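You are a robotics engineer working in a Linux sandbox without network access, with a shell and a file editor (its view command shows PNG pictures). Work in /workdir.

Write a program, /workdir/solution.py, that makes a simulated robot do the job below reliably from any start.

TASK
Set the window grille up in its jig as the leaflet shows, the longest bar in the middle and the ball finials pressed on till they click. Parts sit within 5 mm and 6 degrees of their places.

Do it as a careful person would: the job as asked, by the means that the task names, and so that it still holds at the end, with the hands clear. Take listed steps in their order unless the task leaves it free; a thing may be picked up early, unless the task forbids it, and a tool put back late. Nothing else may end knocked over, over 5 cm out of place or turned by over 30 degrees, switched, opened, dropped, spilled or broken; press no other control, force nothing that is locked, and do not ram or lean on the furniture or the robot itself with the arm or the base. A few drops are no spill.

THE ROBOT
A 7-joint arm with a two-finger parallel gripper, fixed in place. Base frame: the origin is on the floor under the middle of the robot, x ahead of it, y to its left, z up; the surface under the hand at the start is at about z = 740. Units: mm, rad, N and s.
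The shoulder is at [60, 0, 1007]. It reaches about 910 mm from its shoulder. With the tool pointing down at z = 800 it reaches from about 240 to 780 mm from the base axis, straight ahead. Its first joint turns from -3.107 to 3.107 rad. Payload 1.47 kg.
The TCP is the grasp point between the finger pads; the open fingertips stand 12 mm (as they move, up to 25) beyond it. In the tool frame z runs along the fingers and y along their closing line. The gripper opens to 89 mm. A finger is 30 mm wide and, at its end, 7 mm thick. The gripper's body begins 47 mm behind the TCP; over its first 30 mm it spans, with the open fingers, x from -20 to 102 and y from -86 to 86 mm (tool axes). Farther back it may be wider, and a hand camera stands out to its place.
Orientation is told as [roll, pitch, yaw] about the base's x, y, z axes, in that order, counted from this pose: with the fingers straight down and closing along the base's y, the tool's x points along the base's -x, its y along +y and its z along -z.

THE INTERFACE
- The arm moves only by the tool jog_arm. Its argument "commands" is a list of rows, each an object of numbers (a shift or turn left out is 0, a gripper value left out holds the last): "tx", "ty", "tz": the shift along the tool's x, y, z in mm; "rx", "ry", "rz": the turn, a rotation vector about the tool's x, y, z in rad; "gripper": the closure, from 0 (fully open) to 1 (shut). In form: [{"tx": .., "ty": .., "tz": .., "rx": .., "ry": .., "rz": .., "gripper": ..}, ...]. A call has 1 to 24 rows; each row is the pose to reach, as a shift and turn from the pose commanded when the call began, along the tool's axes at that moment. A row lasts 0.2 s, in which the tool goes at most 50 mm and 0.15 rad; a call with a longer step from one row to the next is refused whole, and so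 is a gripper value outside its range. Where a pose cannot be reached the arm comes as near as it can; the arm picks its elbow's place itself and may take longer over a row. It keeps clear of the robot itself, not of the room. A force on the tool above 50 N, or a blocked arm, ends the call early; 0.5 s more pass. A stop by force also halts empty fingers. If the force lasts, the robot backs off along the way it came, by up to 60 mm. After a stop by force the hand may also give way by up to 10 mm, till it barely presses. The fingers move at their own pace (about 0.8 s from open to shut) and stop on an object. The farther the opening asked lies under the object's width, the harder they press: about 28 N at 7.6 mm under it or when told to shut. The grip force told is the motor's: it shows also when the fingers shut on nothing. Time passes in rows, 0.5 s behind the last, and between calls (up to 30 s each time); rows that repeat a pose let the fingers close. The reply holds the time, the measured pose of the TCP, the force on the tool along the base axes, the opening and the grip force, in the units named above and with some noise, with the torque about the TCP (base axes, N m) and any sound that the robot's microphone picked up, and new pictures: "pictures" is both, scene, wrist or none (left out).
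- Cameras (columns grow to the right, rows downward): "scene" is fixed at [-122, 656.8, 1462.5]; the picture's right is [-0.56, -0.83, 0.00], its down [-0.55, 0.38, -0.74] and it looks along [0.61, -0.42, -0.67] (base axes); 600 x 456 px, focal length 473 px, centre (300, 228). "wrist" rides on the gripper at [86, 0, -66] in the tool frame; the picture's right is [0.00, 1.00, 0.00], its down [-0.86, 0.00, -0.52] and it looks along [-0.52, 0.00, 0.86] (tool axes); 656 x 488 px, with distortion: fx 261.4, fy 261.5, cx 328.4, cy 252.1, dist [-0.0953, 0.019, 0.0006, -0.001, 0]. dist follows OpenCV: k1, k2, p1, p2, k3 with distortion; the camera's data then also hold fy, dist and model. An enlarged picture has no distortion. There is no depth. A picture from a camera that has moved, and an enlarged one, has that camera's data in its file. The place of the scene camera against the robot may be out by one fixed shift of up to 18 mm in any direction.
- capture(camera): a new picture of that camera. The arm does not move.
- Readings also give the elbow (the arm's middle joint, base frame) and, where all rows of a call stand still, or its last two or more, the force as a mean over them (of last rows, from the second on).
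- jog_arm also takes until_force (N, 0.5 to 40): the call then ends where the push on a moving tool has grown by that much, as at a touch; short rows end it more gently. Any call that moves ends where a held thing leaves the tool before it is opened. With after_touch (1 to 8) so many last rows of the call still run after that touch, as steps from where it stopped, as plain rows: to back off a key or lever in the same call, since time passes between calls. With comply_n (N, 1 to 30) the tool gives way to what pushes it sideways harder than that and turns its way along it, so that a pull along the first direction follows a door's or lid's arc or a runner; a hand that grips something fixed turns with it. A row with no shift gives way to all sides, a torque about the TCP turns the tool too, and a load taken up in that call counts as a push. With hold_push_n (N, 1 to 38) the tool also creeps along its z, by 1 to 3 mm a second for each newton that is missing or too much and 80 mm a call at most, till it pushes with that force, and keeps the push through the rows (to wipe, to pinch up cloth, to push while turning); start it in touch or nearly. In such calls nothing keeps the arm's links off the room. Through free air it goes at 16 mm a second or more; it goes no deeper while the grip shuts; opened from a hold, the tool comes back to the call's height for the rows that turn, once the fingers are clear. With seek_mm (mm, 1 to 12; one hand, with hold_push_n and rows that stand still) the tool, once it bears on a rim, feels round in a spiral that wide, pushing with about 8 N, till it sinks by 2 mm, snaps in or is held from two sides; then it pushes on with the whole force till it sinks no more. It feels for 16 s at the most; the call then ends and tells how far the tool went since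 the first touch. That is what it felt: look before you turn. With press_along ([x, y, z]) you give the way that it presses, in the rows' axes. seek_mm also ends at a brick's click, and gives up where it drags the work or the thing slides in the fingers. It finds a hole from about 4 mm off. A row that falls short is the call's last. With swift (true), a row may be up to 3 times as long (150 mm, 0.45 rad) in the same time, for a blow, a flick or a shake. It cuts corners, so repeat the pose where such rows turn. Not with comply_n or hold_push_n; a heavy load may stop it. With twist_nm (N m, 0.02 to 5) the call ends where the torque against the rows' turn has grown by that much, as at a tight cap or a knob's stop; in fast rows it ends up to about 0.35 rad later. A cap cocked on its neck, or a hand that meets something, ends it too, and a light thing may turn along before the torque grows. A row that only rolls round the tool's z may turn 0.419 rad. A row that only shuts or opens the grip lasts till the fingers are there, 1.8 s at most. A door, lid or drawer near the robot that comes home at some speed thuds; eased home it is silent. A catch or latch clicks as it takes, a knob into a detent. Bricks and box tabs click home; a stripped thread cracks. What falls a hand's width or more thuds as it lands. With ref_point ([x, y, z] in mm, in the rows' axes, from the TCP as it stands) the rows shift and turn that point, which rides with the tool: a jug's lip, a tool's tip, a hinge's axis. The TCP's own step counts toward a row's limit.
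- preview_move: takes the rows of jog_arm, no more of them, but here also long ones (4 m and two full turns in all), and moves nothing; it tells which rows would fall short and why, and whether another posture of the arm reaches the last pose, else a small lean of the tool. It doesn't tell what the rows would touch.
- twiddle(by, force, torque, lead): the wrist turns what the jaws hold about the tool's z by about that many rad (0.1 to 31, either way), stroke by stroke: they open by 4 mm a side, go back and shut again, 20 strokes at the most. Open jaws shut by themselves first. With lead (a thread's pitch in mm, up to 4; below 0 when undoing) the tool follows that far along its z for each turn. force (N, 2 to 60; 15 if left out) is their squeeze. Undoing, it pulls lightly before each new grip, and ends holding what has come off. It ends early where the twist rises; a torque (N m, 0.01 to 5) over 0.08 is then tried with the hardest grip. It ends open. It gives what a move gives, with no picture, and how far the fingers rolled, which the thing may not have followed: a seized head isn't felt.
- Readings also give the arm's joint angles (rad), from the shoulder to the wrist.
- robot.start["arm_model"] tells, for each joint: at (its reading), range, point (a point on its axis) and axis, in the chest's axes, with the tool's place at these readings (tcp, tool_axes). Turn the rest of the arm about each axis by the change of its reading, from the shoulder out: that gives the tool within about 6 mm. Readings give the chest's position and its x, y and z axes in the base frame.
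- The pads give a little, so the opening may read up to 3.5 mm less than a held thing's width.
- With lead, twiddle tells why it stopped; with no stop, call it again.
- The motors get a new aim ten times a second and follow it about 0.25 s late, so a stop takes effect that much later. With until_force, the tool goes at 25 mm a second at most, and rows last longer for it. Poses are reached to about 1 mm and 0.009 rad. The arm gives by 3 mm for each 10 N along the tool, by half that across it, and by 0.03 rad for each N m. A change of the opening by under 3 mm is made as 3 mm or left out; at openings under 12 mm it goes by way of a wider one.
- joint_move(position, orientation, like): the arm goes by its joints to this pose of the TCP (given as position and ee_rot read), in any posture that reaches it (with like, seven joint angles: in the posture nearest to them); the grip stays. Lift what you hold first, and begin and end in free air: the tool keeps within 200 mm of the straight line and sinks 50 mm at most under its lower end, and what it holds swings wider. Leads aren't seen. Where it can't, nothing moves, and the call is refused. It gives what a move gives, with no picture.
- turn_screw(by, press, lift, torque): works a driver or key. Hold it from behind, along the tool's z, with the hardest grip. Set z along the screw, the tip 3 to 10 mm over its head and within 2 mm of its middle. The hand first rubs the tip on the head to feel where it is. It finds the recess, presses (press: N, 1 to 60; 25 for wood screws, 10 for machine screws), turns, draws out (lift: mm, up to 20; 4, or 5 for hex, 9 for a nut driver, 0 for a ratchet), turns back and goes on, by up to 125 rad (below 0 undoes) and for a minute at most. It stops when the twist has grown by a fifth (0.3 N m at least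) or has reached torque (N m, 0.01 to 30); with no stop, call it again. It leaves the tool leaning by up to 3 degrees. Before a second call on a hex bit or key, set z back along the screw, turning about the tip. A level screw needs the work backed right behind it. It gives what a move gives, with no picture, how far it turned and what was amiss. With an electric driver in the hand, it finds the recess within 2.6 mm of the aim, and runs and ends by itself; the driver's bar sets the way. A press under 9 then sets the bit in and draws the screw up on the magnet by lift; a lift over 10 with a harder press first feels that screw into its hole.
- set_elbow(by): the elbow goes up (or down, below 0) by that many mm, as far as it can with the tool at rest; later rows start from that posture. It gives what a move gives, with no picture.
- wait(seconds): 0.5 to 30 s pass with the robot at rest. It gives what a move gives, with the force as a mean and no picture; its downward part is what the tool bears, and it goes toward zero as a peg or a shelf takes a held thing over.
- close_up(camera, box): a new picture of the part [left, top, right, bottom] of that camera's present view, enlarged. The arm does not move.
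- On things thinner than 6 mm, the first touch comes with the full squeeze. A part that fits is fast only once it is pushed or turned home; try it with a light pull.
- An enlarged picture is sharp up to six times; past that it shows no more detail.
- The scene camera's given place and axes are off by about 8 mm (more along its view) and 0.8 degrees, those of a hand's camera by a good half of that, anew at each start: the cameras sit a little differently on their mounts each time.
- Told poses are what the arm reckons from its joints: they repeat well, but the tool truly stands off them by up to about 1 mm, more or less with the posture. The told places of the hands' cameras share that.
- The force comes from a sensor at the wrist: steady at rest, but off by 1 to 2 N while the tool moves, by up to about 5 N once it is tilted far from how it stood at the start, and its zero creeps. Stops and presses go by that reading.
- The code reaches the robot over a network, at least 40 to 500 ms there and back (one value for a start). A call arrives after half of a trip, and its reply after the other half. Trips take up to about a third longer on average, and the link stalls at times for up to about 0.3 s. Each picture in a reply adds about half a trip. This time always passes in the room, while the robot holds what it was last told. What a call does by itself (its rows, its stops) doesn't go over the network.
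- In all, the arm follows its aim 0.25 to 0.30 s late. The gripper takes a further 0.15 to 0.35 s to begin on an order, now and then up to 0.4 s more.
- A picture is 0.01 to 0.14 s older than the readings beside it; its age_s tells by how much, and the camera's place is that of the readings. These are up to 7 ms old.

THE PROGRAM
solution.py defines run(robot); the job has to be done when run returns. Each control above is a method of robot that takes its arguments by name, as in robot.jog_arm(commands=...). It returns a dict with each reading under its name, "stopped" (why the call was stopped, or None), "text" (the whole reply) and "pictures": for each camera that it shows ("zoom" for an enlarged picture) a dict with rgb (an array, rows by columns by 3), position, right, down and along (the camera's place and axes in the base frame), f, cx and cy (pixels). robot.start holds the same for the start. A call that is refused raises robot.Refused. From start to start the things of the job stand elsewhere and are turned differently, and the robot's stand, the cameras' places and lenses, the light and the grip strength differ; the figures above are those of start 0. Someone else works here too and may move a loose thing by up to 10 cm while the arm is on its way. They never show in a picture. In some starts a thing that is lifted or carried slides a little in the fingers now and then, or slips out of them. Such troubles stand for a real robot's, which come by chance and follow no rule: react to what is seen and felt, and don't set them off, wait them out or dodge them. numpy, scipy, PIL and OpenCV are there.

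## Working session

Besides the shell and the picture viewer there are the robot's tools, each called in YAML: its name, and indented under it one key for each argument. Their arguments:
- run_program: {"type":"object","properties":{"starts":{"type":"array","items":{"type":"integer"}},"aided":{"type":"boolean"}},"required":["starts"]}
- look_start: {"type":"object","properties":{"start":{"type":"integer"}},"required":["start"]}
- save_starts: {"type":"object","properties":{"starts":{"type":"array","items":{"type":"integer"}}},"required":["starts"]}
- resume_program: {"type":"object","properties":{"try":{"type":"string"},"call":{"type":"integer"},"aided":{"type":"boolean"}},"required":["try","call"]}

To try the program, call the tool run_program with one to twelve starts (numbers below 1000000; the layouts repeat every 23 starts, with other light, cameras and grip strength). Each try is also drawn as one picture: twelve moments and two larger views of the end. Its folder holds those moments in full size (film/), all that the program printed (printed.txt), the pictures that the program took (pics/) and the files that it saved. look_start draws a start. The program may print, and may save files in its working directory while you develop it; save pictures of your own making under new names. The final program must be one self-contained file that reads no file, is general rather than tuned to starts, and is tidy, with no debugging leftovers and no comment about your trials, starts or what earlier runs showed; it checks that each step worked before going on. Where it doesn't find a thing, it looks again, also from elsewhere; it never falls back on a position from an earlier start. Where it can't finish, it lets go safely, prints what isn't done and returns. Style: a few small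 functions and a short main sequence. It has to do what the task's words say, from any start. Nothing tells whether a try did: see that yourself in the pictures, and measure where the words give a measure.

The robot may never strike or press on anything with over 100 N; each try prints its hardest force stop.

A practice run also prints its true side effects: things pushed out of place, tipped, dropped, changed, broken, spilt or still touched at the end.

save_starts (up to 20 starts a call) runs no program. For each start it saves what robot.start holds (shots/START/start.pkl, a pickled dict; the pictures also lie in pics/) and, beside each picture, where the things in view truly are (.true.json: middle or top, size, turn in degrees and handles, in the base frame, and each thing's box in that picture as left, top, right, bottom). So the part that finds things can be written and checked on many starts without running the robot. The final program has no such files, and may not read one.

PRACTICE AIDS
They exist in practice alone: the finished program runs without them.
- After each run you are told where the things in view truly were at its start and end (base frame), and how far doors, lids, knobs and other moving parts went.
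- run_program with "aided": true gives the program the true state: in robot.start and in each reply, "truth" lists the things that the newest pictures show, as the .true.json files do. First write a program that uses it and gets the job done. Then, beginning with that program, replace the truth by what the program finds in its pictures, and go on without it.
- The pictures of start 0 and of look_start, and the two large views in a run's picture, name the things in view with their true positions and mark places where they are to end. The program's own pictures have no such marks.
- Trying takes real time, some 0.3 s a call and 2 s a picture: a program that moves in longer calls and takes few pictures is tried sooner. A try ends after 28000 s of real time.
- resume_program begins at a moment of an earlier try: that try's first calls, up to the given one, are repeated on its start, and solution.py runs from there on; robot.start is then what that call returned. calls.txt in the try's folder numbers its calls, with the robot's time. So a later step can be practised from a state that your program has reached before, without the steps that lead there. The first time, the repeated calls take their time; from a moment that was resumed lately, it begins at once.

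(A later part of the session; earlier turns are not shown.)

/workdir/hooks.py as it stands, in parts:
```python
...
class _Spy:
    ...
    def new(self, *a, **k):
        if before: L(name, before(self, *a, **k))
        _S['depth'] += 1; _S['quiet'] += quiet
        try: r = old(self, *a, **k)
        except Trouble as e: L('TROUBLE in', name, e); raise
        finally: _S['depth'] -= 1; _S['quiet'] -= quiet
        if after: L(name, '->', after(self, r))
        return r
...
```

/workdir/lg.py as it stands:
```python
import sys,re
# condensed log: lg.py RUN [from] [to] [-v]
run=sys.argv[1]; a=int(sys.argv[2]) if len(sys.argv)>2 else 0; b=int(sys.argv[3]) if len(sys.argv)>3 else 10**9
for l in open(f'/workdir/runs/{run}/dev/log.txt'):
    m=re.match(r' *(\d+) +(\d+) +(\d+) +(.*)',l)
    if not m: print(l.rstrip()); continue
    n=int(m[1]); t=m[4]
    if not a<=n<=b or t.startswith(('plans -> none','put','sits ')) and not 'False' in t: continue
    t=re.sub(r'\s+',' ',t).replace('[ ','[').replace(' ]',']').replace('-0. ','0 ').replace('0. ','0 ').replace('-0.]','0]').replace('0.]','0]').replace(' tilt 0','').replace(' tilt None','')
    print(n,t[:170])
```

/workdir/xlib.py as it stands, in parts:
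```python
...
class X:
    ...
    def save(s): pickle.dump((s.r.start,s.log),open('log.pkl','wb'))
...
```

```bash
cd /workdir && cat src/g_work.py src/h_main.py
```

```text
# ---------------------------------------------------------------- handling the parts

SURE_MATCH, FAIR_MATCH = 0.45, 0.28
HOVER, MOST_SURVEYS = 32, 45


def spiral(step):
    """A small level shift that is a little wider and goes another way at each step."""
    return shift(*apply(turn('z', 137.5 * step), [np.sqrt(step), 0, 0]))


class Seat:
    """Where a part is to go: its pose against a guide, if there is one, and how far above that it may be let go."""

    def __init__(self, kind, T, guide=None, drop=4.0):
        self.kind, self.offset, self.guide, self.drop, self.part = kind, T, guide, drop, None

    @property
    def T(self):
        return self.guide.T @ self.offset if self.guide else self.offset

    def raised(self, height):
        return shift(*height * (self.guide.T[:3, 2] if self.guide else UP)) @ self.T

    def entry(self, terrain):
        """How far above its seat the part hangs free."""
        return terrain.depths(apply(self.T, self.kind.shape.skin))[:, 0].max() + 4


class Fitter:
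    """Finds the parts, takes them and sets them in their seats; part is the one in the hand."""

    def __init__(self, robot):
        self.arm, self.bench, self.part = Pilot(robot), None, None
        self.setbacks, self.surveys, self.urgent = 0, 0, []

    # Looking

    def tour(self, stops, terrain, mount):
        """Pictures from stops given as (bearing, distance, height, yaw, tilt) round the shoulder."""
        views = []
        for bearing, distance, height, yaw, tilt in stops:
            T = shift(*self.arm.kin.shoulder[:2]) @ turn('z', bearing) @ shift(distance, 0, height) @ hand(yaw, tilt)
            postures, costs = self.arm.rate([T], [self.arm.points], terrain)
            if np.isfinite(costs[0]):
                self.arm.go(T, postures[0], terrain)
                views.append(self.arm.view(mount))
        return views

    def survey(self):
        """Looks the whole bench over for all that is missing, from other places each time."""
        known, self.surveys = self.bench is not None, self.surveys + 1
        if self.surveys > MOST_SURVEYS:
            raise Trouble('looking further is of no use')
        terrain = self.bench.hazards() if known and not self.bench.missing(LEAFLET) else Terrain([], 950)
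        mount, offset = (self.bench.mount, self.arm.luck.uniform(-12, 12)) if known else (np.eye(4), 0)
        self.arm.spread(89, terrain)
        views = self.tour([(a + offset, 420, 1220, 0, 30) for a in (-40, 0, 40, 80)], terrain, mount)
        bench = self.bench or Bench(views, 740.0)
        bearings = [a + offset for a in range(132, -133, -12)
                    if bench.inset(apply(turn('z', a + offset), [520, 0, 0]) + self.arm.kin.shoulder) > 50]
        looks = itertools.cycle([(540, 1060, 35, 30), (370, 1060, 65, 15), (540, 1060, -35, 30), (370, 1060, -65, 15)])
        views += self.tour([(a, *look) for a, look in zip(bearings, looks)], terrain, mount)
        if known:
            return bench.find(views, self.arm.scene)
        bench.gauge(views)
        self.bench = bench
        with contextlib.suppress(Trouble):
            bench.gauge(views, self.feel_bench())

    def touch(self, spots, tilts, terrain, way=0 * UP):
        """Sets the shut fingertips lightly on one of the spots, from which they can go that way; False if they miss."""
        arm, shut = self.arm, hand_points(0, 0)[::2]
        poses = [shift(*spot + 2 * UP) @ hand(yaw, tilt) @ shift(15 * np.sign(tilt), 0, -fingertip(0))
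                 for spot in spots for yaw in range(0, 360, 30) for tilt in tilts]
        postures, costs = arm.rate(poses, [np.r_[shut, shut + way @ T[:3, :3]] for T in poses], terrain, 70)
        if not np.isfinite(costs).any():
            return False
        arm.spread(0, self.bench.terrain())
        arm.go(shift(z=18) @ poses[costs.argmin()], postures[costs.argmin()], self.bench.terrain())
        return not arm.jog(shift(z=-28) @ arm.aim, 10, until_force=4)

    def feel_bench(self):
        """The bench's height as the fingertips feel it on a clear patch."""
        spots = [rest.foot for rest in self.bench.free_rests(RING, self.arm.kin.shoulder)[:12]]
        touched, felt = self.touch(spots, [0], self.bench.terrain()), self.arm.at[2, 3] - fingertip(0)
        self.arm.rise(self.bench.terrain())
        self.arm.scene = None
        if not touched or abs(felt - self.bench.height) > 7:
            raise Trouble('the bench is not felt where it is seen')
        return felt

    def look(self, thing, bearing, slant):
        """A close picture of the thing, seen toward that bearing and so many degrees off the vertical."""
        sight = apply(turn('z', bearing) @ turn('y', -slant), -UP)
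        self.arm.face(thing.middle, sight, 170 + 0.4 * thing.shape.size, self.bench.hazards(thing))
        return self.arm.view(self.bench.mount, np.r_[thing.points + 10, thing.points - 10])

    def examine(self, thing):
        """Takes the thing's exact pose from two close pictures; False if it is not there."""
        outward = heading(thing.place - self.arm.kin.shoulder)
        self.arm.spread(89, self.bench.terrain())
        views = [self.look(thing, outward + side, 30) for side in (-55, 55)]
        thing.examined = (Evidence(thing, views, self.bench).weigh() > thing.kind.sure
                          and (thing.kind not in BARS or self.find_tenon(thing, views)))
        return thing.examined

    def find_tenon(self, bar, views):
        """Whether the bar's tenon is seen where it should be; a fallen bar may have it at the other end."""
        others, outward, still = self.bench.around(bar), heading(bar.place - self.arm.kin.shoulder), (0.01, 0.01, 0.01)
        if bar.socketed:
            return fit(Thing(TENON, bar.T), views, others, (0.7, 0.7, 1.5), still) > TENON.sure
        ends = [Thing(TENON, bar.T), Thing(TENON, bar.T @ shift(z=bar.shape.low[2] - 11) @ turn('x', 180))]
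        matches = [fit(end, [self.look(end, outward + side, 20) for side in (-55, 55)], others, (1, 1, 6), still, end.T)
                   for end in ends]
        bar.T = ends[np.argmax(matches)].T
        return max(matches) > TENON.sure - 0.05

    def stock(self, kind, patience=4):
        """The unmounted things of a kind, each seen from close by; looks round again while any is missing."""
        bench = self.bench
        pool = bench.loose if kind.grips else bench.fixtures
        for surveys in range(patience + 1):
            if surveys:
                self.survey()
            for thing in [thing for thing in pool if thing.kind is kind and not thing.examined]:
                if not self.examine(thing):
                    bench.dismiss(thing)
            if not bench.missing(kind):
                break
        things = [thing for thing in pool if thing.kind is kind]
        if not things:
            raise Trouble(f'no {kind.name} is to be found')
        return things

    def take_stock(self):
        """Finds all the parts and fixtures."""
        for kind in STOCK:
            if kind is not LEAFLET:
                with contextlib.suppress(Trouble):
                    self.stock(kind, 2)
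        self.find_urgent()

    # Planning

    def placings(self, seat, holds, terrain, slack=0.0):
        """For each hold the cost, the part's spin and the posture of the best way into the seat."""
        ways = [(k, spin, drop, shift(z=drop) @ T) for k, hold in enumerate(holds)
                for spin, T in zip(seat.kind.spins, seat.T @ seat.kind.spins @ inverse(hold.held))
                if T[2, 2] < -0.25 and (drop := hold.shortfall(T, terrain)) <= seat.drop + slack]
        entry = seat.entry(terrain)
        postures, costs = self.arm.rate([way[3] for way in ways], [holds[way[0]].points for way in ways], terrain,
                                        entry + HOVER)
        best, foot = [(np.inf, None, None)] * len(holds), Thing(seat.kind, seat.T).foot
        for (k, spin, drop, T), q, cost in zip(ways, postures, costs):
            sight = np.linspace((T @ self.arm.camera)[:3, 3], foot, 40) + UP * (entry + 12)
            cost += 2 * np.sqrt(drop) + 3 * max(T[2, 0] - 0.3, 0) + 3 * (terrain.depths(sight)[:, 1] > 0).any()
            best[k] = min(best[k], (cost, spin, q), key=lambda way: way[0])
        return best

    def takings(self, thing, more=(), without=()):
        """Ways to take hold of the thing, as (cost, thing, grip, the tool's pose, posture)."""
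        terrain, ways, parts = self.bench.terrain(more, [thing, *without]), [], thing.T @ thing.kind.spins
        for grip in thing.kind.grips:
            tools = parts @ inverse(grip.held)
            askew = np.abs(np.arccos(parts[:, 2, 2].clip(-1, 1)) - np.arccos(grip.attitude[2, 2]))
            level = np.abs(tools[:, 2, 1]) < np.abs(tools[:, 2, 1]).min() + np.maximum(1.2 * askew, 0.12)
            for T in tools[level & ((askew < 0.9) | thing.fallen) & (tools[:, 2, 2] < -0.25)]:
                if (drop := grip.shortfall(T, terrain)) < 3 and (not thing.fallen or grip.clears(thing, T)):
                    ways.append((grip, drop, shift(z=drop) @ T))
        postures, costs = self.arm.rate([way[2] for way in ways], [way[0].points for way in ways], terrain, 70)
        return [(cost + grip.cost + drop / 2, thing, grip, T, q)
                for (grip, drop, T), q, cost in zip(ways, postures, costs) if np.isfinite(cost)]

    def plans(self, takings, seat):
        """Those of the takings that bring the part into the seat, best first."""
        grips = list(dict.fromkeys(way[2] for way in takings))
        terrain = self.bench.terrain(without=[way[1] for way in takings])
        onward = {grip: way[0] for grip, way in zip(grips, self.placings(seat, grips, terrain))}
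        plans = [(cost + onward[way[1]] + self.arm.luck.uniform(0, self.setbacks) - 5 * (way[0] in self.urgent), *way)
                 for cost, *way in takings if np.isfinite(onward[way[1]])]
        return sorted(plans, key=lambda plan: plan[0])

    def stopover(self, takings, rests):
        """The best of the takings that bring the part to the first of these rests that it can get to, and its seat."""
        for rest in rests:
            if plans := self.plans(takings, seat := Seat(rest.kind, rest.T, drop=7 if rest.kind is RAIL else 4)):
                return plans[0][1:], seat
        raise Trouble('a part cannot be taken hold of')

    def aside(self, thing):
        """A way to take the thing to a clear patch of the bench, and its seat there."""
        return self.stopover(self.takings(thing), self.bench.free_rests(thing.kind, self.arm.kin.shoulder))

    def regrip(self, takings, seat):
        """The best of the takings to set the part down so that another grip brings it into the seat, and where."""
        rests = self.bench.free_rests(seat.kind, self.arm.kin.shoulder)
        later = self.plans([way for rest in rests[:24] for way in self.takings(rest)], seat)
        return self.stopover(takings, dict.fromkeys([plan[1] for plan in later] + rests))

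    def blocker(self, things):
        """A loose part that keeps the fingers from one of the things."""
        for thing, other in itertools.product(things, self.bench.loose):
            near = other is not thing and cdist(thing.points, other.points).min() < 40
            if near and self.takings(thing, without=[other]) and self.examine(other):
                return other
        raise Trouble(f'the {things[0].kind.name} cannot be taken hold of')

    def choose(self, things, seat):
        """A way to take a part, and where to: into the seat, else onto the bench for a better grip or for room."""
        things = ([thing for thing in things if np.linalg.norm((thing.T - seat.T)[:2, 3]) < 25]
                  or [thing for thing in things if thing.fallen and self.setbacks < 6] or things)
        takings = [way for thing in things for way in self.takings(thing)]
        if plans := self.plans(takings, seat):
            return plans[0][1:], seat
        with contextlib.suppress(Trouble):
            return self.regrip(takings, seat) if takings else self.aside(self.blocker(things))
        if not (thing := things[self.setbacks % len(things)]).socketed:
            self.drag(thing)
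        raise Trouble(f'the {seat.kind.name} could not be taken where it lay')

    def find_urgent(self):
        """Notes the parts that can be got at now, but hardly once the bars stand in the jig."""
        bars = [thing for thing in self.bench.loose if thing.kind in BARS]
        grille = [Thing(GRILLE, self.stock(JIG)[0].T)]
        self.urgent = [thing for thing in self.bench.loose if thing not in bars
                       and (later := len(self.takings(thing, grille, bars))) < 4 and len(self.takings(thing)) > later]

    # Handling

    def take(self, thing, hold, T, q):
        """Takes hold of the thing with the tool at T and lifts it clear."""
        arm, bench, terrain = self.arm, self.bench, self.bench.terrain()
        arm.spread(hold.width + SLACK, terrain)
        arm.go(shift(z=55) @ T, q, terrain)
        before, thing.examined = thing.T, False
        view = arm.view(bench.mount, thing.points)
        yaw = min(3, 200 / thing.shape.size)
        if fit(thing, [view], bench.around(thing), (1.5, 1.5, 0.4), (0.5, 0.5, yaw)) < 0.85 * thing.kind.sure:
            thing.T = before
            raise Trouble(f'the {thing.kind.name} is not where it was')
        T = thing.T @ inverse(before) @ T
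        arm.settle(shift(z=arm.at[2, 3] - T[2, 3]) @ T)
        arm.jog(shift(z=T[2, 3] - arm.at[2, 3]) @ arm.aim, 20, until_force=6)
        if arm.at[2, 3] > T[2, 3] + 3.5:
            raise Trouble(f'the fingers do not get round the {thing.kind.name}')
        arm.set_fingers(0)
        if not self.grips(hold.width):
            arm.set_fingers(hold.width + SLACK)
            bench.dismiss(thing)
            raise Trouble(f'the fingers missed the {thing.kind.name}')
        bench.loose.remove(thing)
        self.part, self.origin, self.taken_at = thing, Seat(thing.kind, thing.T, drop=12), (T, q)
        self.hold = Hold(hold.held, hold.width)
        self.carry(inverse(arm.at) @ thing.T)
        arm.jog(shift(z=10) @ arm.aim, 25)
        arm.rise(bench.terrain())
        self.check_hold(arm.view(bench.mount, apply(arm.at, arm.load)))

    def drag(self, thing):
        """Draws a part toward the open with the shut fingertips pressed on its top."""
        arm, terrain, points = self.arm, self.bench.terrain(without=[thing]), thing.points
        ways = [apply(turn('z', yaw), [40, 0, 0]) for yaw in range(0, 360, 30)]
        way = min(ways, key=lambda way: self.bench.hindrance(thing, way, terrain, arm.kin.shoulder)
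                  + arm.luck.uniform(0, 0.1 * self.setbacks))
        for radius in (30, 80, np.inf):
            near = points[np.linalg.norm(points - thing.middle, axis=1) < radius]
            if self.touch(near[near[:, 2] > near[:, 2].max() - 2][:12], (-45, -25, 0, 25, 45), terrain, way):
                arm.rub(way, until_force=20)
                thing.T = shift(*way) @ thing.T
                return

    def grips(self, width):
        return width - 4.5 < self.arm.opening < width + 6

    def carry(self, held):
        self.hold.held, self.arm.load = held, apply(held, self.part.shape.sample)

    def check_hold(self, *views):
        """Makes sure that the part is still in the fingers, and takes its pose there from the views."""
        part, at = self.part, self.arm.at
        views, roll, pads = [view.carried(at) for view in views], 4 if part.kind is FINIAL else 0.3, at @ shift(z=14)

        def guess(play, doubt, jolt=np.eye(4)):
            thing, swing = Thing(part.kind, jolt @ at @ self.hold.held), play * np.clip(200 / part.shape.size, 1, 3)
            return fit(thing, views, self.bench.things, (play, 0.5, play), (roll, swing, roll), pads) - doubt, thing.T

        if not self.grips(self.hold.width):
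            raise Trouble(f'the {part.kind.name} has slipped out')
        guesses = [guess(0.4, 0), guess(1.5, 0.025), guess(6, 0.06)]
        guesses += [guess(2, 0.035, shift(z=-slide)) for slide in (6, 12, 18, 24)]
        if max(match for match, _ in guesses) < SURE_MATCH:
            guesses += [guess(5, 0.1, pads @ turn('y', angle) @ inverse(pads)) for angle in range(-90, 91, 10)]
        match, T = max(guesses, key=lambda entry: entry[0])
        if match < FAIR_MATCH:
            raise Trouble(f'the {part.kind.name} is not seen in the fingers')
        spun = np.degrees(twist(at @ self.hold.held, T)[5]) if part.kind in (SLEEVE, RING, FINIAL) else 0
        part.T = T @ turn('z', -spun)
        self.carry(inverse(at) @ part.T)

    def poised(self, seat, spin, height):
        """The tool's pose, close to the present one, that holds the part so high over its seat."""
        T = seat.raised(height) @ spin @ inverse(self.hold.held)
        if np.linalg.norm(rotvec(self.arm.aim[:3, :3].T @ T[:3, :3])) > 0.4:
            raise Trouble(f'the {seat.kind.name} has turned in the fingers')
        return T

    def line_up(self, seat, spin, height):
        """Looks at the part and at its guide from two heights over the seat, until they are seen to be in line."""
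        arm, guide, views = self.arm, seat.guide, []
        home = guide and guide.T
        for above in (HOVER, 12, 22, 6):
            before = self.poised(seat, spin, height + above)
            arm.jog(before, 80)
            target = seat.raised(height - 30)[:3, 3] + [[-15], [15]]
            views = views[-1:] + [arm.view(self.bench.mount, np.r_[apply(arm.at, arm.load), target])]
            self.check_hold(*views)
            if len(views) < 2:
                continue
            if guide:
                guide.T, lean = home, 0.8 if guide.kind in BARS else 0.05
                if fit(guide, views, self.bench.around(guide) + [self.part], (0.8, 0.8, 0.3), (lean, lean, 0.2),
                       shift(*guide.foot)) < FAIR_MATCH:
                    guide.T = home
            after = self.poised(seat, spin, height + above)
            if np.linalg.norm(apply(after, arm.load) - apply(before, arm.load), axis=1).max() < 5:
                return

    def lower(self, T, engaged):
        """Lowers the tool to T, feeling round where it sticks less than engaged mm from there.

        False if the part does not get there, nor so far in that it cannot but follow its guide when let go.
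        """
        arm = self.arm
        bias, lowest, pecks = inverse(arm.at) @ arm.aim, np.inf, 0
        while pecks < 8:
            aside = spiral(max(pecks - 1, 0))
            if pecks > 1:
                arm.jog(shift(z=2) @ arm.aim, 20)
                arm.jog(aside @ shift(z=arm.at[2, 3] - T[2, 3]) @ T @ bias, 20)
            arm.jog(aside @ shift(z=-1.5) @ T @ bias, 15, until_force=14 if pecks else 7)
            left = arm.at[2, 3] - T[2, 3]
            if left < 3 or not self.grips(self.hold.width) or (pecks and left > engaged):
                break
            pecks, lowest = 1 if left < lowest - 5 else pecks + 1, min(lowest, left)
        if left >= 3 and self.part.kind is FINIAL and self.grips(self.hold.width):
            arm.rub(0 * UP, seek_mm=5)
        return arm.at[2, 3] - T[2, 3] < np.clip(engaged - 11, 3, 22) and self.grips(self.hold.width)

    def press(self, clicks):
        """Presses down until the count of clicks heard has passed that number; False if it does not."""
        arm, start, calm = self.arm, self.arm.aim, self.arm.force[2]
        while arm.clicks == clicks and arm.force[2] - calm < 39 and start[2, 3] - arm.aim[2, 3] < 26:
            arm.jog(shift(z=-2.5) @ arm.aim, 10)
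        arm.jog(start, 20)
        return arm.clicks > clicks

    def put(self, seat):
        """Sets the held part in the seat, a finial until it clicks, and takes the hand away."""
        arm, terrain, clicks = self.arm, self.bench.terrain(), self.arm.clicks
        cost, spin, q = self.placings(seat, [self.hold], terrain, 2)[0]
        if not np.isfinite(cost):
            raise Trouble(f'the {seat.kind.name} does not go in as it is held')
        entry, snaps = seat.entry(terrain), seat.kind is FINIAL and seat.guide
        arm.go(seat.raised(entry + HOVER) @ spin @ inverse(self.hold.held), q, terrain)
        for attempt in range(6):
            self.line_up(seat, spin, entry)
            T = self.poised(seat, spin, 0)
            drop = max(self.hold.shortfall(T, terrain), 2.0 if snaps else 0)
            if drop > seat.drop + 3:
                raise Trouble(f'the {seat.kind.name} does not go in as it is held')
            arm.settle(spiral(attempt) @ self.poised(seat, spin, entry))
            if self.lower(spiral(attempt) @ shift(z=drop) @ T, entry - drop - 9) and (not snaps or self.press(clicks)):
                return self.let_go(seat.T)
            arm.jog(shift(z=T[2, 3] + entry - arm.at[2, 3] + 5) @ arm.aim, 30)
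        raise Trouble(f'the {seat.kind.name} does not go in')

    def let_go(self, T):
        """Opens the fingers, leaving the part at about this pose."""
        self.arm.jog(shift(z=max(self.arm.at[2, 3] - self.arm.aim[2, 3], 0)) @ self.arm.aim, 20)
        self.arm.set_fingers(self.hold.width + SLACK)
        self.part.T, self.part.examined = T, False
        self.bench.loose.append(self.part)
        self.part, self.arm.load = None, np.zeros((0, 3))
        self.arm.rise(self.bench.terrain())

    def lay_down(self):
        """Lays the held part on a clear patch of the bench."""
        terrain = self.bench.terrain()
        for rest in self.bench.free_rests(self.part.kind, self.arm.kin.shoulder):
            if np.isfinite(self.placings(seat := Seat(rest.kind, rest.T, drop=10), [self.hold], terrain)[0][0]):
                return self.put(seat)

    def feel_down(self):
        """Lowers a part that may hang askew in the fingers by feel, if possible to where it was taken."""
        arm, terrain, (T, q) = self.arm, self.bench.terrain(), self.taken_at
        arm.load = np.vstack([apply(turn('y', angle), arm.load[::6]) for angle in range(-90, 91, 15)])
        with contextlib.suppress(Trouble):
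            arm.go(shift(z=max(terrain.headroom(apply(T, arm.points)), 0)) @ T, q, terrain)
        arm.jog(shift(z=T[2, 3] + 3 - arm.aim[2, 3]) @ arm.aim, 25, until_force=6)
        self.let_go(self.origin.T)

    def recover(self):
        """Frees the hand after trouble: a part that is still held goes back where it came from, or on the bench."""
        for way_out in (lambda: self.put(self.origin), self.lay_down, self.feel_down):
            self.arm.pause()
            if self.part and self.arm.opening > 5:
                with contextlib.suppress(Trouble):
                    self.arm.rise(self.bench.terrain())
                    way_out()
        if self.part:
            self.arm.set_fingers(self.hold.width + 2 * SLACK)
        self.part, self.arm.load = None, np.zeros((0, 3))

    def review(self, radius):
        """Looks anew at the loose parts within this radius of the last work, and for all that is missing."""
        for thing in self.bench.loose * (self.arm.scene is not None):
            if np.linalg.norm((thing.place - self.arm.scene)[:2]) < radius and not self.examine(thing):
                self.bench.dismiss(thing)
        self.take_stock()

    @contextlib.contextmanager
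    def attempt(self, seat=None):
        """Guards a try: after trouble the hand is freed, and what may have been upset is looked at again."""
        try:
            yield
        except Trouble as trouble:
            print(f'Trying again: {trouble}.')
            self.setbacks += 1
            with contextlib.suppress(Trouble):
                self.recover()
                if seat:
                    self.search_seat(seat)
                self.review(250 if self.setbacks % 3 else np.inf)

    def sits(self, thing, seat):
        """Whether the thing is seen to sit in its seat."""
        jig = self.stock(JIG)[0]
        outward = heading(jig.T[:3, 1] * np.sign(jig.T[:3, 1] @ (jig.place - self.arm.kin.shoulder)))
        self.arm.spread(89, self.bench.terrain())
        views, lean = [], min(2.5, 200 / thing.shape.size)
        for side, slant in ((20, 50), (-35, 45), (60, 35)):
            views.append(self.look(Thing(seat.kind, seat.T), outward + side, slant))
            thing.T = seat.T
            match = fit(thing, views, self.bench.around(thing), (1.5, 1.5, 2.5), (lean, lean, lean))
            off = np.abs(thing.points - apply(seat.T, thing.shape.sample)).max(0)
            _, coloured = Evidence(thing, views, self.bench).sight(thing)
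            if match > FAIR_MATCH and coloured > 0.25 and off[2] < 3.5 and off[:2].max() < 5.5:
                thing.T = seat.T
                fit(thing, views, self.bench.around(thing), (1.2, 1.2, 0.2), (0.01, 0.01, lean / 2))
                return True
        return False

    def trace(self, thing, seat):
        """Looks along the way into the seat for a part that may not have arrived there."""
        for height in np.arange(0, seat.drop, 15):
            thing.T = seat.raised(height)
            if self.examine(thing):
                return True
        self.bench.dismiss(thing)

    def accept(self, thing, seat):
        """Counts the part as mounted if it sits in the seat, and tells whether it does."""
        if not self.sits(thing, seat):
            self.trace(thing, seat)
            return False
        self.bench.loose.remove(thing)
        self.bench.mounted.append(thing)
        seat.part = thing
        return True

    def search_seat(self, seat):
        """Looks whether a part that was lost over the seat has fallen into it; a finial is yet to be pressed."""
        if self.bench.missing(seat.kind) and np.linalg.norm((self.arm.scene - seat.T[:3, 3])[:2]) < 80:
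            self.bench.loose.append(thing := Thing(seat.kind, seat.T))
            if self.trace(thing, seat) and seat.kind is not FINIAL:
                self.accept(thing, seat)

    def make_room(self):
        """Moves the parts that the grille would wall in to the open bench."""
        self.setbacks = 0
        for _ in range(8):
            with self.attempt():
                self.take_stock()
                if not self.urgent:
                    return
                way, seat = self.aside(self.urgent[self.setbacks % len(self.urgent)])
                self.take(*way)
                self.put(seat)

    def confirm(self, seat):
        """Looks whether the part is still in its seat, and sets one there anew if it is not."""
        if seat.part in self.bench.mounted and not self.sits(seat.part, seat):
            self.bench.mounted.remove(seat.part)
        if seat.part not in self.bench.mounted:
            self.install(seat)

    def install(self, seat, supports=()):
        """Brings a part of the right kind into the seat, trying again after any trouble; returns the part."""
        self.setbacks = 0
        for _ in range(18):
            with self.attempt(seat):
                for support in supports:
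                    self.confirm(support)
                (thing, *way), goal = self.choose(self.stock(seat.kind), seat)
                self.take(thing, *way)
                self.put(goal)
                if goal is seat and not self.accept(thing, seat):
                    raise Trouble(f'the {seat.kind.name} does not sit in its place')
            if seat.part in self.bench.mounted:
                return seat.part
        raise Trouble(f'a {seat.kind.name} could not be set in its place')


# ---------------------------------------------------------------- the job

def build(fitter):
    """The leaflet's steps, in their order."""
    fitter.survey()
    fitter.take_stock()
    jig = fitter.stock(JIG)[0]
    base = fitter.install(Seat(RAIL, shift(z=JIG_TOP + 4), jig))
    fitter.make_room()
    bars = {}
    for k, kind in ((0, SHORT_BAR), (4, SHORT_BAR), (1, MEDIUM_BAR), (3, MEDIUM_BAR), (2, LONG_BAR)):
        top = SOCKET_FLOOR - kind.shape.low[2]
        bars[k] = fitter.install(Seat(kind, shift(STATIONS[k], 0, top - JIG_TOP - 4), base))
    for k in (0, 2, 4):
        foot = bars[k].shape.low[2] - SOCKET_FLOOR
        fitter.install(Seat(SLEEVE, shift(z=foot + JIG_TOP + 38), bars[k], drop=85))
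    middle = fitter.install(Seat(RAIL, base.T @ shift(z=68), drop=55))
    rings = [Seat(RING, shift(x, 0, 27) @ turn('x', 90), middle) for x in STATIONS[:4] + PITCH / 2]
    for seat in rings:
        fitter.install(seat)
    fitter.install(Seat(RAIL, base.T @ shift(z=122), drop=15), supports=rings)
    for k in (0, 4, 1, 3, 2):
        fitter.install(Seat(FINIAL, shift(z=12), bars[k]))


def run(robot):
    fitter = Fitter(robot)
    try:
        build(fitter)
    except Trouble as trouble:
        mounted = [thing.kind for thing in fitter.bench.mounted] if fitter.bench else []
        left = [f'{count - mounted.count(kind)} x {kind.name}' for kind, count in STOCK.items()
                if kind.grips and mounted.count(kind) < count]
        print(f'Stopped, as {trouble}. Not mounted: {", ".join(left)}.')
```

```bash
cd /workdir && python lg.py 041_start75 1015 1075 | cut -c1-220; cat runs/041_start75/printed.txt | head -40; ls runs/041_start75/film
```

```text
1019 fit#152 finial m=0.61 d=[0 1.3 -0.6] r=[0.1 -1.2 0] 
1019 fit#153 finial m=0.60 d=[-0.3 1.1 -0.2] r=[0 0 0] 
1019 install ==== finial [116.2 -1.6 206.5]
1019 plans -> 24 best 2.1 held [-2.2 0 18.5]
1019 take finial [-375.5 217.2 28.6] yaw 26 tilt 20
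1025 fit#154 finial m=0.57 d=[0.6 -0.6 -0.4] r=[0 0 0] 
1031 ~ jog_arm row 3: the held thing le z 836.6 F [-0.5, -0.2, 0.6] op 0.0
1032 ~ wait None heard: thud, thud, thud, thud z 836.3 F [-0.4, -0.2, 0.5] op 0.0
1033 hold#155 m= d=[-23.2 0 62.5] r=[0 0 0] op=0.0 
1033 TROUBLE in take the finial has slipped out
1033 recover 
1037 review 250
1037 examine finial [-283.6 76.8 10.3]
1051 credit 0.59 up 0.12
1051 fit#156 finial m=0.56 d=[0 0 0] r=[0 0 0] 
1051 examine -> True
1051 examine finial [-183. 79. 10.6]
1066 credit 0.59 up 0.12
1066 fit#157 finial m=0.49 d=[0 0 0] r=[0 0 0] 
1066 examine -> True
1066 survey 
Trying again: the finial has slipped out.
Trying again: no finial is to be found.
00_0s.png
01_67s.png
02_194s.png
03_388s.png
04_741s.png
05_1019s.png
06_1545s.png
07_2109s.png
08_2732s.png
09_3190s.png
10_3723s.png
11_4186s.png
```

View /workdir/runs/041_start75/film.png

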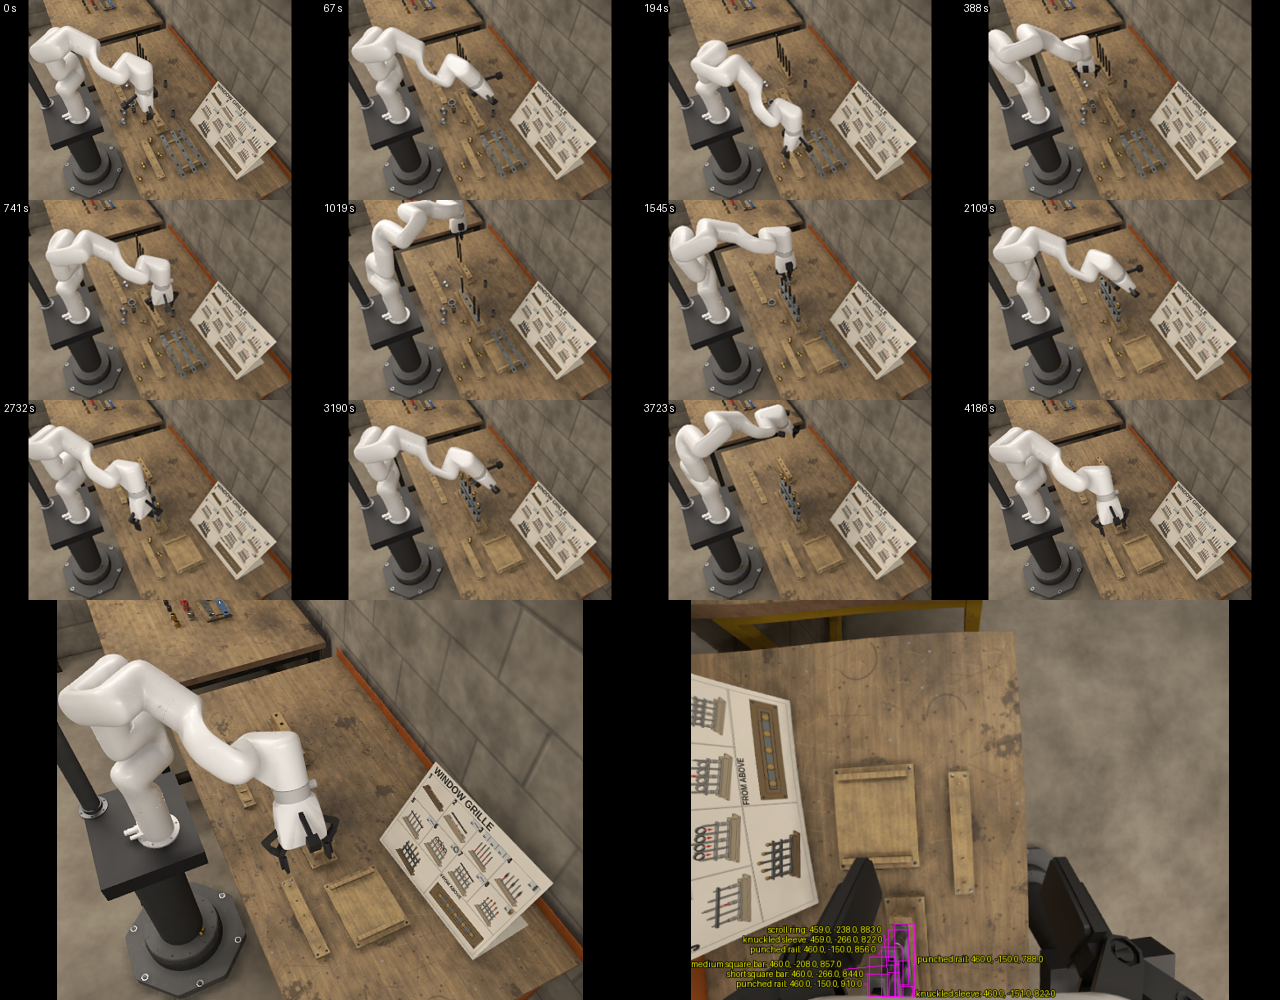

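```bash
cd /workdir && python -c "
from PIL import Image
im=Image.open('runs/041_start75/film/11_4186s.png'); print(im.size)
a=Image.open('runs/041_start75/film/06_1545s.png')
W=Image.new('RGB',(1200,600))
W.paste(a.crop((100,250,350,456)).resize((600,494),Image.LANCZOS),(0,0)); W.paste(im.crop((100,250,350,456)).resize((600,494),Image.LANCZOS),(600,0)); W.save('v/x.png')"; sed -n 1025,1036p runs/041_start75/calls.txt | cut -c1-300; cat src/c_arm.py
```

```text
(640, 400)
1025 1883.5 s close_up
1026 1885.1 s jog_arm
1027 1886.2 s jog_arm
1028 1889.8 s jog_arm
1029 1891.2 s jog_arm
1030 1892.5 s jog_arm
1031 1893.9 s jog_arm
1032 1895.3 s wait
1033 1895.6 s close_up
1034 1897.0 s wait
1035 1898.3 s wait
1036 1899.6 s wait

# ---------------------------------------------------------------- the arm

class Kinematics:
    """Forward and inverse kinematics for whole stacks of postures."""

    def __init__(self, start):
        model, chest = start['arm_model'], np.array(start['chest position'])
        self.at = np.array(model['at'])
        self.points, self.axes = np.array(model['point']) + chest, unit(np.array(model['axis']))
        self.tool = pose(matrix(rotvec(np.array(model['tool_axes']).T)), model['tcp'] + chest)
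        self.cross = np.array([np.cross(np.eye(3), axis) for axis in self.axes])
        self.shoulder = self.points[0]
        ranges = np.array(model['range'])
        self.low = np.maximum(ranges[:, 0] + 0.15, [-9, -0.62, -1.2, 0.65, -2.4, -1.2, -9])
        self.high = np.minimum(ranges[:, 1] - 0.15, [9, 1.6, 1.2, 2.93, 2.4, 2.3, 9])

    def forward(self, q):
        """The tool's poses, and the points and axes of the joints."""
        R, t = np.tile(np.eye(3), (len(q), 1, 1)), np.zeros((len(q), 3))
        points, axes = [], []
        for point, axis, K, angle in zip(self.points, self.axes, self.cross, (q - self.at).T[..., None, None]):
            points.append(R @ point + t)
            axes.append(R @ axis)
            R = R @ (np.eye(3) + np.sin(angle) * K + (1 - np.cos(angle)) * (K @ K))
            t = points[-1] - R @ point
        return pose(R, t) @ self.tool, np.stack(points, 1), np.stack(axes, 1)

    def follow(self, goals, q, steps=14, relax=0):
        """Postures near q for the goals, and which of them get there; relax steps also ease the posture."""
        for step in range(steps + relax):
            T, points, axes = self.forward(q)
            error = np.c_[(goals - T)[:, :3, 3] / 300, rotvec(goals[:, :3, :3] @ T[:, :3, :3].swapaxes(1, 2))]
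            Jt = np.concatenate([np.cross(axes, T[:, None, :3, 3] - points) / 300, axes], 2)
            J = Jt.swapaxes(1, 2)
            ease = (step < relax) * (0.6 * (np.clip(q, self.low + 0.25, self.high - 0.25) - q)
                                     - q * [0, 0, 0.15, 0, 0.02, 0, 0])
            rest = error[..., None] - J @ ease[..., None]
            change = ease + (Jt @ np.linalg.solve(J @ Jt + 5e-4 * np.eye(6), rest))[..., 0]
            change *= np.minimum(1, 0.4 / (np.abs(change).max(1, keepdims=True) + 1e-9))
            q = np.clip(q + change, self.low, self.high)
        return q, np.linalg.norm(error, axis=1) < 0.003

    def strain(self, q):
        """How awkward the postures are."""
        near_limit = q - np.clip(q, self.low + 0.3, self.high - 0.3)
        straight_wrist = np.exp(-(q[..., 5] / 0.25) ** 2)
        return 8 * (near_limit ** 2).sum(-1) + 3 * straight_wrist + q ** 2 @ [0, 0, 0.6, 0, 0.1, 0, 0.03]

    def solve(self, goals):
        """The easiest elbow-up posture for each goal, and its strain (infinite out of reach)."""
        seeds = np.array([[0, 0, 0, 2, a, 1, b] for a, b in ((0, 0), (0.5, 2), (-0.5, -2))], float)
        wrist = apply(goals, [[0, 0, -250]])[:, 0] - self.shoulder
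        q = np.tile(seeds, (len(goals), 1))
        q[:, 0] = np.repeat(np.arctan2(wrist[:, 1], wrist[:, 0]), len(seeds))
        q, reached = self.follow(np.repeat(goals, len(seeds), 0), q, 8, 24)
        strain = np.where(reached, self.strain(q), np.inf).reshape(len(goals), -1)
        return q[np.arange(len(goals)) * len(seeds) + strain.argmin(1)], strain.min(1)

    def links(self, q):
        """Points along the middle of the forearm."""
        _, points, axes = self.forward(q)
        elbow, wrist = points[:, 3], points[:, 5]
        return np.concatenate([np.linspace(a, wrist, 9, axis=1) for a in (elbow, wrist - 340 * axes[:, 4])], 1)


def twist(start, goal):
    """The shift and the turn from one pose to another, along the first one's axes."""
    way = inverse(start) @ goal
    return np.r_[way[:3, 3], rotvec(way[:3, :3])]


def row(step):
    return dict(zip(('tx', 'ty', 'tz', 'rx', 'ry', 'rz'), step.tolist()))


class Arm:
    """The robot's calls in terms of poses.

    aim is the pose last commanded, at the pose last measured, and scene the place where the fingers were last at work.
    """

    def __init__(self, robot):
        self.robot, self.kin, self.clicks, self.scene = robot, Kinematics(robot.start), 0, None
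        self.read(robot.start)
        self.aim = self.at

    def read(self, reply):
        R = Rotation.from_euler('xyz', reply['ee_rot']).as_matrix() @ np.diag([-1.0, 1.0, -1.0])
        self.at, self.q = pose(R, reply['position']), np.array(reply['joint angles'])
        self.opening, self.force = reply['opening'], np.array(reply['force'])
        self.text, self.scene = reply['text'], self.at[:3, 3] if self.opening < 80 else self.scene
        self.clicks += 'snap' in self.text
        self.stopped = bool(reply['stopped']) or 'out of reach' in self.text

    def call(self, control, **arguments):
        try:
            return getattr(self.robot, control)(**arguments)
        except self.robot.Refused as refusal:
            raise Trouble(f'the robot refused a call ({refusal})') from None

    def jog(self, goal, speed=150.0, rest=0, **guards):
        """Moves the tool along a straight line at that speed (mm/s); False if it is stopped on the way."""
        while True:
            start, way = self.aim, twist(self.aim, goal)
            total = int(max(np.linalg.norm(way[:3]) / (0.2 * speed), np.linalg.norm(way[3:]) / 0.1)) + 1
            shares = np.arange(1, min(total, 24 - rest) + 1) / total
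            rows = [row(way * share) for share in np.r_[shares, [shares[-1]] * rest]]
            self.read(self.call('jog_arm', commands=rows, **guards))
            share = shares[-1]
            if self.stopped:
                share = twist(start, self.at)[:3] @ way[:3] / max(way[:3] @ way[:3], 1e-9)
            self.aim = start @ pose(matrix(way[3:] * share), way[:3] * share)
            if self.stopped and "row's line" not in self.text:
                self.aim = self.at
            if self.stopped or share == 1:
                return not self.stopped

    def trail(self, poses):
        """Takes the tool through poses that lie close together."""
        for stretch in np.array_split(poses, len(poses) // 24 + 1):
            self.read(self.call('jog_arm', commands=[row(twist(self.aim, T)) for T in stretch]))
            self.aim = self.at if self.stopped else stretch[-1]
            if self.stopped:
                raise Trouble('a move was cut short')

    def swing(self, q, stretch=1.1):
        """Goes to a posture by the joints, in stretches short enough to keep to the planned way."""
        for posture in np.linspace(self.q, q, int(np.abs(q - self.q).max() / stretch) + 2)[1:]:
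            T = self.kin.forward(posture[None])[0][0]
            angles = Rotation.from_matrix(T[:3, :3] @ np.diag([-1.0, 1.0, -1.0])).as_euler('xyz')
            try:
                self.read(self.robot.joint_move(position=T[:3, 3].tolist(), orientation=angles.tolist(),
                                                like=posture.tolist()))
                self.aim = self.at if self.stopped else T
            except self.robot.Refused:
                if stretch > 0.1:
                    self.swing(posture, stretch / 4)
                else:
                    self.jog(T)
            if self.stopped:
                raise Trouble('a move was cut short')

    def set_fingers(self, width):
        closure = float(np.clip(1 - width / 89, 0, 1))
        self.read(self.call('jog_arm', commands=[{'gripper': closure}]))

    def rub(self, way, **guards):
        """Moves the tool that far while it keeps up a light downward push."""
        steps = np.linspace(0 * UP, way @ self.aim[:3, :3], 4 + int(np.linalg.norm(way) / 4))
        rows = [row(np.r_[step, 0, 0, 0]) for step in steps]
        self.read(self.call('jog_arm', commands=rows, hold_push_n=10, press_along=(-self.at[2, :3]).tolist(), **guards))
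        self.aim = self.at

    def pause(self):
        """Lets the arm come to rest, which after a stop may be some way from where it was last measured."""
        self.read(self.call('wait', seconds=0.5))
        if np.linalg.norm((self.at - self.aim)[:3, 3]) > 10:
            self.aim = self.at
```

View /workdir/v/x.png

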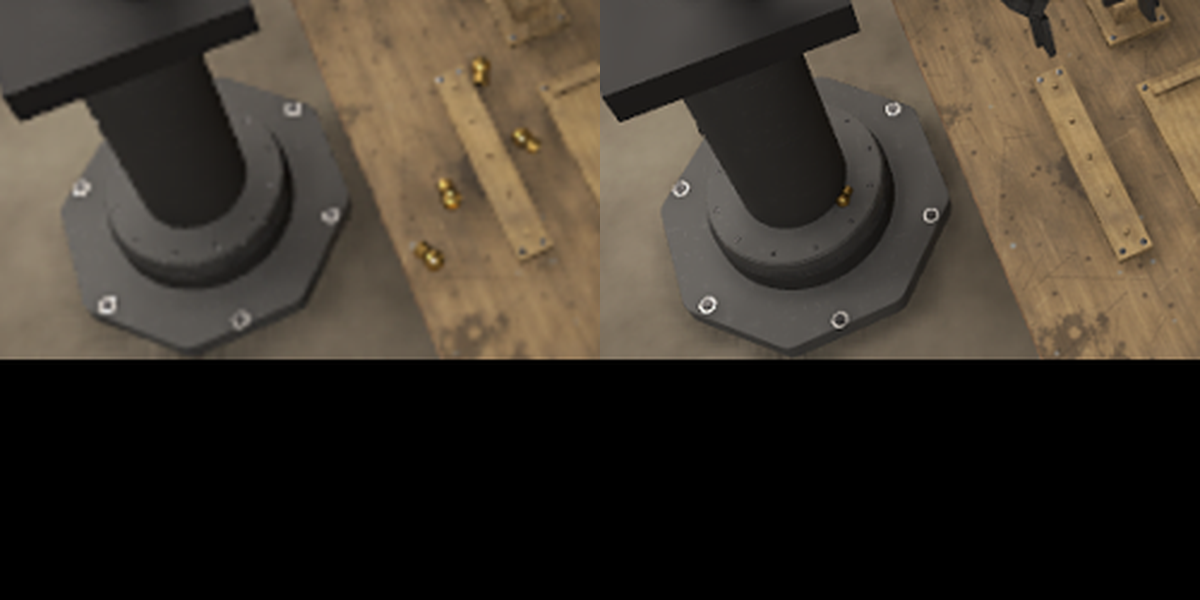

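```bash
cd /workdir && cat src/f_plan.py
```

```text
# ---------------------------------------------------------------- keeping clear of things

class Terrain:
    """The heights of all that stands in the way, widened by margins of 1.5, 3, 6, 12 and 24 mm."""

    def __init__(self, things, height):
        points = np.vstack([np.zeros((1, 3))] + [apply(thing.T, thing.shape.skin) for thing in things])
        self.height, self.low = height, points.min(0)[:2] - 30
        self.last = ((points.max(0)[:2] + 30 - self.low) / 1.5).astype(int)
        tops, levels = np.zeros(self.last + 1, 'f4'), []
        np.maximum.at(tops, self.cells(points), points[:, 2].astype('f4'))
        for step in range(1, 17):
            tops = cv2.dilate(tops, cv2.getStructuringElement((cv2.MORPH_CROSS, cv2.MORPH_RECT)[step % 2], (3, 3)))
            if step in (1, 2, 4, 8, 16):
                levels.append(np.maximum(tops + 0.6 * step, height + 0.6))
        self.levels = np.dstack(levels)

    def cells(self, points):
        cells = np.clip(np.round((points[..., :2] - self.low) / 1.5), 0, self.last).astype(int)
        return cells[..., 0], cells[..., 1]

    def depths(self, points):
        """How far each point lies under each of the levels."""
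        return self.levels[self.cells(points)] - points[..., 2:]

    def headroom(self, points):
        """How far the points have to rise before they can travel, also over small parts that have strayed."""
        return max(self.depths(points)[..., 3].max(), self.height + 55 - points[..., 2].min())

    def crowding(self, points):
        """How hemmed in the points are: infinitely, if they would hit something."""
        counts = (self.depths(points) > 0).sum(0)
        return np.inf if counts[0] else np.sqrt(counts[1:]) @ [0.5, 0.12, 0.04, 0.015]


class Pilot(Arm):
    """An arm that finds its own way; load holds points on the carried part, in the tool's frame."""

    def __init__(self, robot):
        super().__init__(robot)
        self.load, self.wrist = np.zeros((0, 3)), robot.start['pictures']['wrist']
        self.camera, self.luck = inverse(self.at) @ camera_pose(self.wrist), np.random.default_rng(0)

    @property
    def points(self):
        width = round(self.opening)
        return np.r_[envelope() if width > 80 else hand_points(width, width), self.load]

    def apart(self, points):
        """Whether the points keep away from the robot's own column."""
        return np.linalg.norm(points[..., :2] - self.kin.shoulder[:2], axis=-1).min() > 110

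    def links_free(self, q, terrain):
        around = np.array([[0, 0, -60], [40, 0, -40], [-40, 0, -40], [0, 40, -40], [0, -40, -40]])
        return terrain.depths(self.kin.links(q)[:, :, None] + around)[..., 4].max((1, 2)) < 0

    def rate(self, poses, points, terrain, rise=0.0):
        """The posture for each pose of the tool, and the cost of getting there from rise mm above."""
        costs, highs, postures = np.full(len(poses), np.inf), np.array(poses), np.zeros((len(poses), 7))
        for k, (T, spots) in enumerate(zip(poses, itertools.cycle(points))):
            if T[2, 2] < -0.25 and self.apart(spots := apply(T, spots)):
                costs[k] = terrain.crowding(spots) + 1 + T[2, 2]
                highs[k, 2, 3] += max(rise, terrain.headroom(spots[::3]) + 12)
        free = np.isfinite(costs)
        if free.any():
            postures[free], strain = self.kin.solve(np.array(poses)[free])
            above, reached = self.kin.follow(highs[free], postures[free])
            reached &= self.links_free(postures[free], terrain)
            costs[free] += np.where(reached, np.maximum(strain, self.kin.strain(above)), np.inf)
        return postures, costs

    def passable(self, a, b, terrain):
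        """Whether the arm can go by its joints from one posture to the other."""
        for step in (0.2, 0.02):
            postures = np.linspace(a, b, int(np.abs(a - b).max() / step) + 2)
            points = apply(self.kin.forward(postures)[0], self.points[::3])
            if terrain.headroom(points) > 0 or not self.apart(points) or not self.links_free(postures, terrain).all():
                return False
        return True

    def exits(self, T, q, terrain, winding):
        """Ways out of a pose, as the pose straight above it to begin with and the postures to go through from there."""
        least = max(terrain.headroom(apply(T, self.points)) + 12, 0)
        poses = np.array([shift(z=least + more) @ T for more in (0, 50, 110, 180)])
        postures, reached = self.kin.follow(poses, np.tile(q, (len(poses), 1)))
        exits = [(T, [q]) for T, q in zip(poses[reached], postures[reached])] or [(T, [q])]
        if winding:
            T, (q,) = exits[-1]
            inward = unit((self.kin.shoulder - T[:3, 3]) * [1, 1, 0])
            goals = np.array([shift(*UP * up + inward * pull) @ T for up in (0, 50, 120, 200, 300)
                              for pull in (0, 80, 200, -100)])
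            postures, reached = self.kin.follow(goals, np.tile(q, (len(goals), 1)), 8, 10)
            others = np.clip(q + self.luck.normal(0, 0.35, (40, 7)), self.kin.low, self.kin.high)
            others = others[self.kin.forward(others)[0][:, 2, 3] > T[2, 3] + 40]
            exits += [(T, [q, via]) for via in np.r_[postures[reached], others] if self.passable(q, via, terrain)]
        return exits

    def routes(self, T, q, terrain):
        """Free ways to the pose, as the pose to rise to and the postures to go through, the short ones first."""
        for winding in (False, True):
            ways = itertools.product(self.exits(self.aim, self.q, terrain, winding), self.exits(T, q, terrain, winding))
            for (leave, out), (_, back) in sorted(ways, key=lambda way: np.linalg.norm(
                    np.diff([self.q, *way[0][1], *way[1][1][::-1], q], axis=0), axis=1).sum()):
                if self.passable(out[-1], back[-1], terrain):
                    yield leave, out[1:] + back[::-1]

    def slide(self, T, speed):
        if np.abs(self.aim - T).max() > 0.02 and not self.jog(T, speed):
            raise Trouble('the hand was stopped on its way')

    def rise(self, terrain, points=None):
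        """Lifts the tool straight up until it is clear of everything, as far as the arm can."""
        if (lift := terrain.headroom(apply(self.at, self.points if points is None else points))) > -7:
            self.jog(shift(z=lift + 12) @ self.aim, 100)

    def spread(self, width, terrain):
        """Lifts the empty hand until the fingers are free to move, and sets them to that opening."""
        self.rise(terrain, envelope())
        if abs(self.opening - width) > 1:
            self.set_fingers(width)

    def skim(self, T, q, terrain):
        """Carries the load to a place over this pose, gently and no higher than need be, if the arm can go that way."""
        poses = self.kin.forward(np.linspace(self.q, q, 21))[0]
        strides = np.array([twist(a, b) for a, b in zip(poses, poses[1:])]) / np.repeat([20, 0.08], 3)
        postures = np.linspace(self.q, q, int(20 * np.linalg.norm(strides, axis=1).max()) + 2)
        poses, order = self.kin.forward(postures)[0], np.arange(len(postures))
        floors = poses[:, 2, 3] + [terrain.headroom(points) + 12 for points in apply(poses, self.points)]
        floors[-1] = max(floors[-1], T[2, 3])
        poses[:, 2, 3] = (floors - 30 * (np.abs(order - order[:, None]) - 1).clip(0)).max(1)
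        postures, reached = self.kin.follow(poses, postures)
        smooth = reached.all() and np.abs(np.diff(postures, axis=0)).max() < 0.25
        if smooth and self.links_free(postures, terrain).all() and self.apart(apply(poses, self.points[::3])):
            self.slide(poses[0], 100)
            if np.abs(postures[:, 5]).min() > 0.15:
                return self.trail(poses[1:])
            for posture in postures[2::2]:
                self.swing(posture)

    def go(self, T, q, terrain):
        """Takes the tool to a pose, in a posture like q, over the top of all that is in between."""
        if len(self.load):
            self.skim(T, q, terrain)
        for leave, postures in self.routes(T, q, terrain):
            if leave[2, 3] > self.aim[2, 3] + 3:
                self.slide(leave, 100)
            for posture in postures:
                if np.abs(posture - self.q).max() > 0.015:
                    self.swing(posture)
            return self.slide(T, 80)
        raise Trouble('there is no free way for the arm')

    def settle(self, T):
        """Nudges the tool until it is measured at this pose."""
        for _ in range(2):
            if not self.jog(T @ inverse(self.at) @ self.aim, 40, rest=1):
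                raise Trouble('the hand was stopped on its way')

    def face(self, point, sight, distance, terrain):
        """Brings the camera to look at a point from about that far and as nearly along sight as it can, if it can."""
        poses = np.array([hand(yaw, tilt) for yaw in range(0, 360, 15) for tilt in range(-45, 61, 15)] * 4)
        cameras, extra = poses @ self.camera, np.repeat([0, 50, 120, 220], len(poses) // 4)
        sights = cameras[:, :3, :3] @ unit(np.array([0, -0.15, 1]))
        poses[:, :3, 3] = point - sights * (distance + extra[:, None]) - cameras[:, :3, 3]
        lines = point - sights[:, None] * np.linspace(45, distance, 25)[:, None]
        blind = (terrain.depths(lines)[..., 1] > 0).any(1)
        wishes = 6 * np.linalg.norm(sights - unit(sight), axis=1) + extra / 80 + 2.5 * blind
        points = np.r_[self.points[::2], self.points[::6] + [0, 0, 20]]
        for batch in np.array_split(wishes.argsort(), 6):
            postures, costs = self.rate(poses[batch], [points], terrain)
            k = np.argmin(costs + wishes[batch])
            if np.isfinite(costs[k]):
                return self.go(poses[batch[k]], postures[k], terrain)

    def view(self, mount=np.eye(4), points=None):
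        """A picture of the wrist camera, enlarged round the points if there are any."""
        self.pause()
        if points is None:
            return View(self.call('capture', camera='wrist')['pictures']['wrist'], self.at, self.opening, mount)
        seen = apply(inverse(self.at @ self.camera @ mount), points)
        seen = np.c_[np.clip(seen[:, :2] / seen[:, 2:].clip(1), -1.4, 1.4), np.ones(len(seen))]
        still, distortion = np.zeros(3), np.array(self.wrist['dist'])
        pixels = cv2.projectPoints(seen, still, still, lens(self.wrist), distortion)[0][:, 0]
        size = np.array(self.wrist['rgb'].shape[1::-1])
        half = size / 2 * np.clip(((np.ptp(pixels, axis=0) + 40) / size).max(), 0.17, 0.8)
        middle = np.clip((pixels.min(0) + pixels.max(0)) / 2, half, size - half)
        box = np.r_[middle - half, middle + half].round().astype(int).tolist()
        return View(self.call('close_up', camera='wrist', box=box)['pictures']['zoom'], self.at, self.opening, mount)
```

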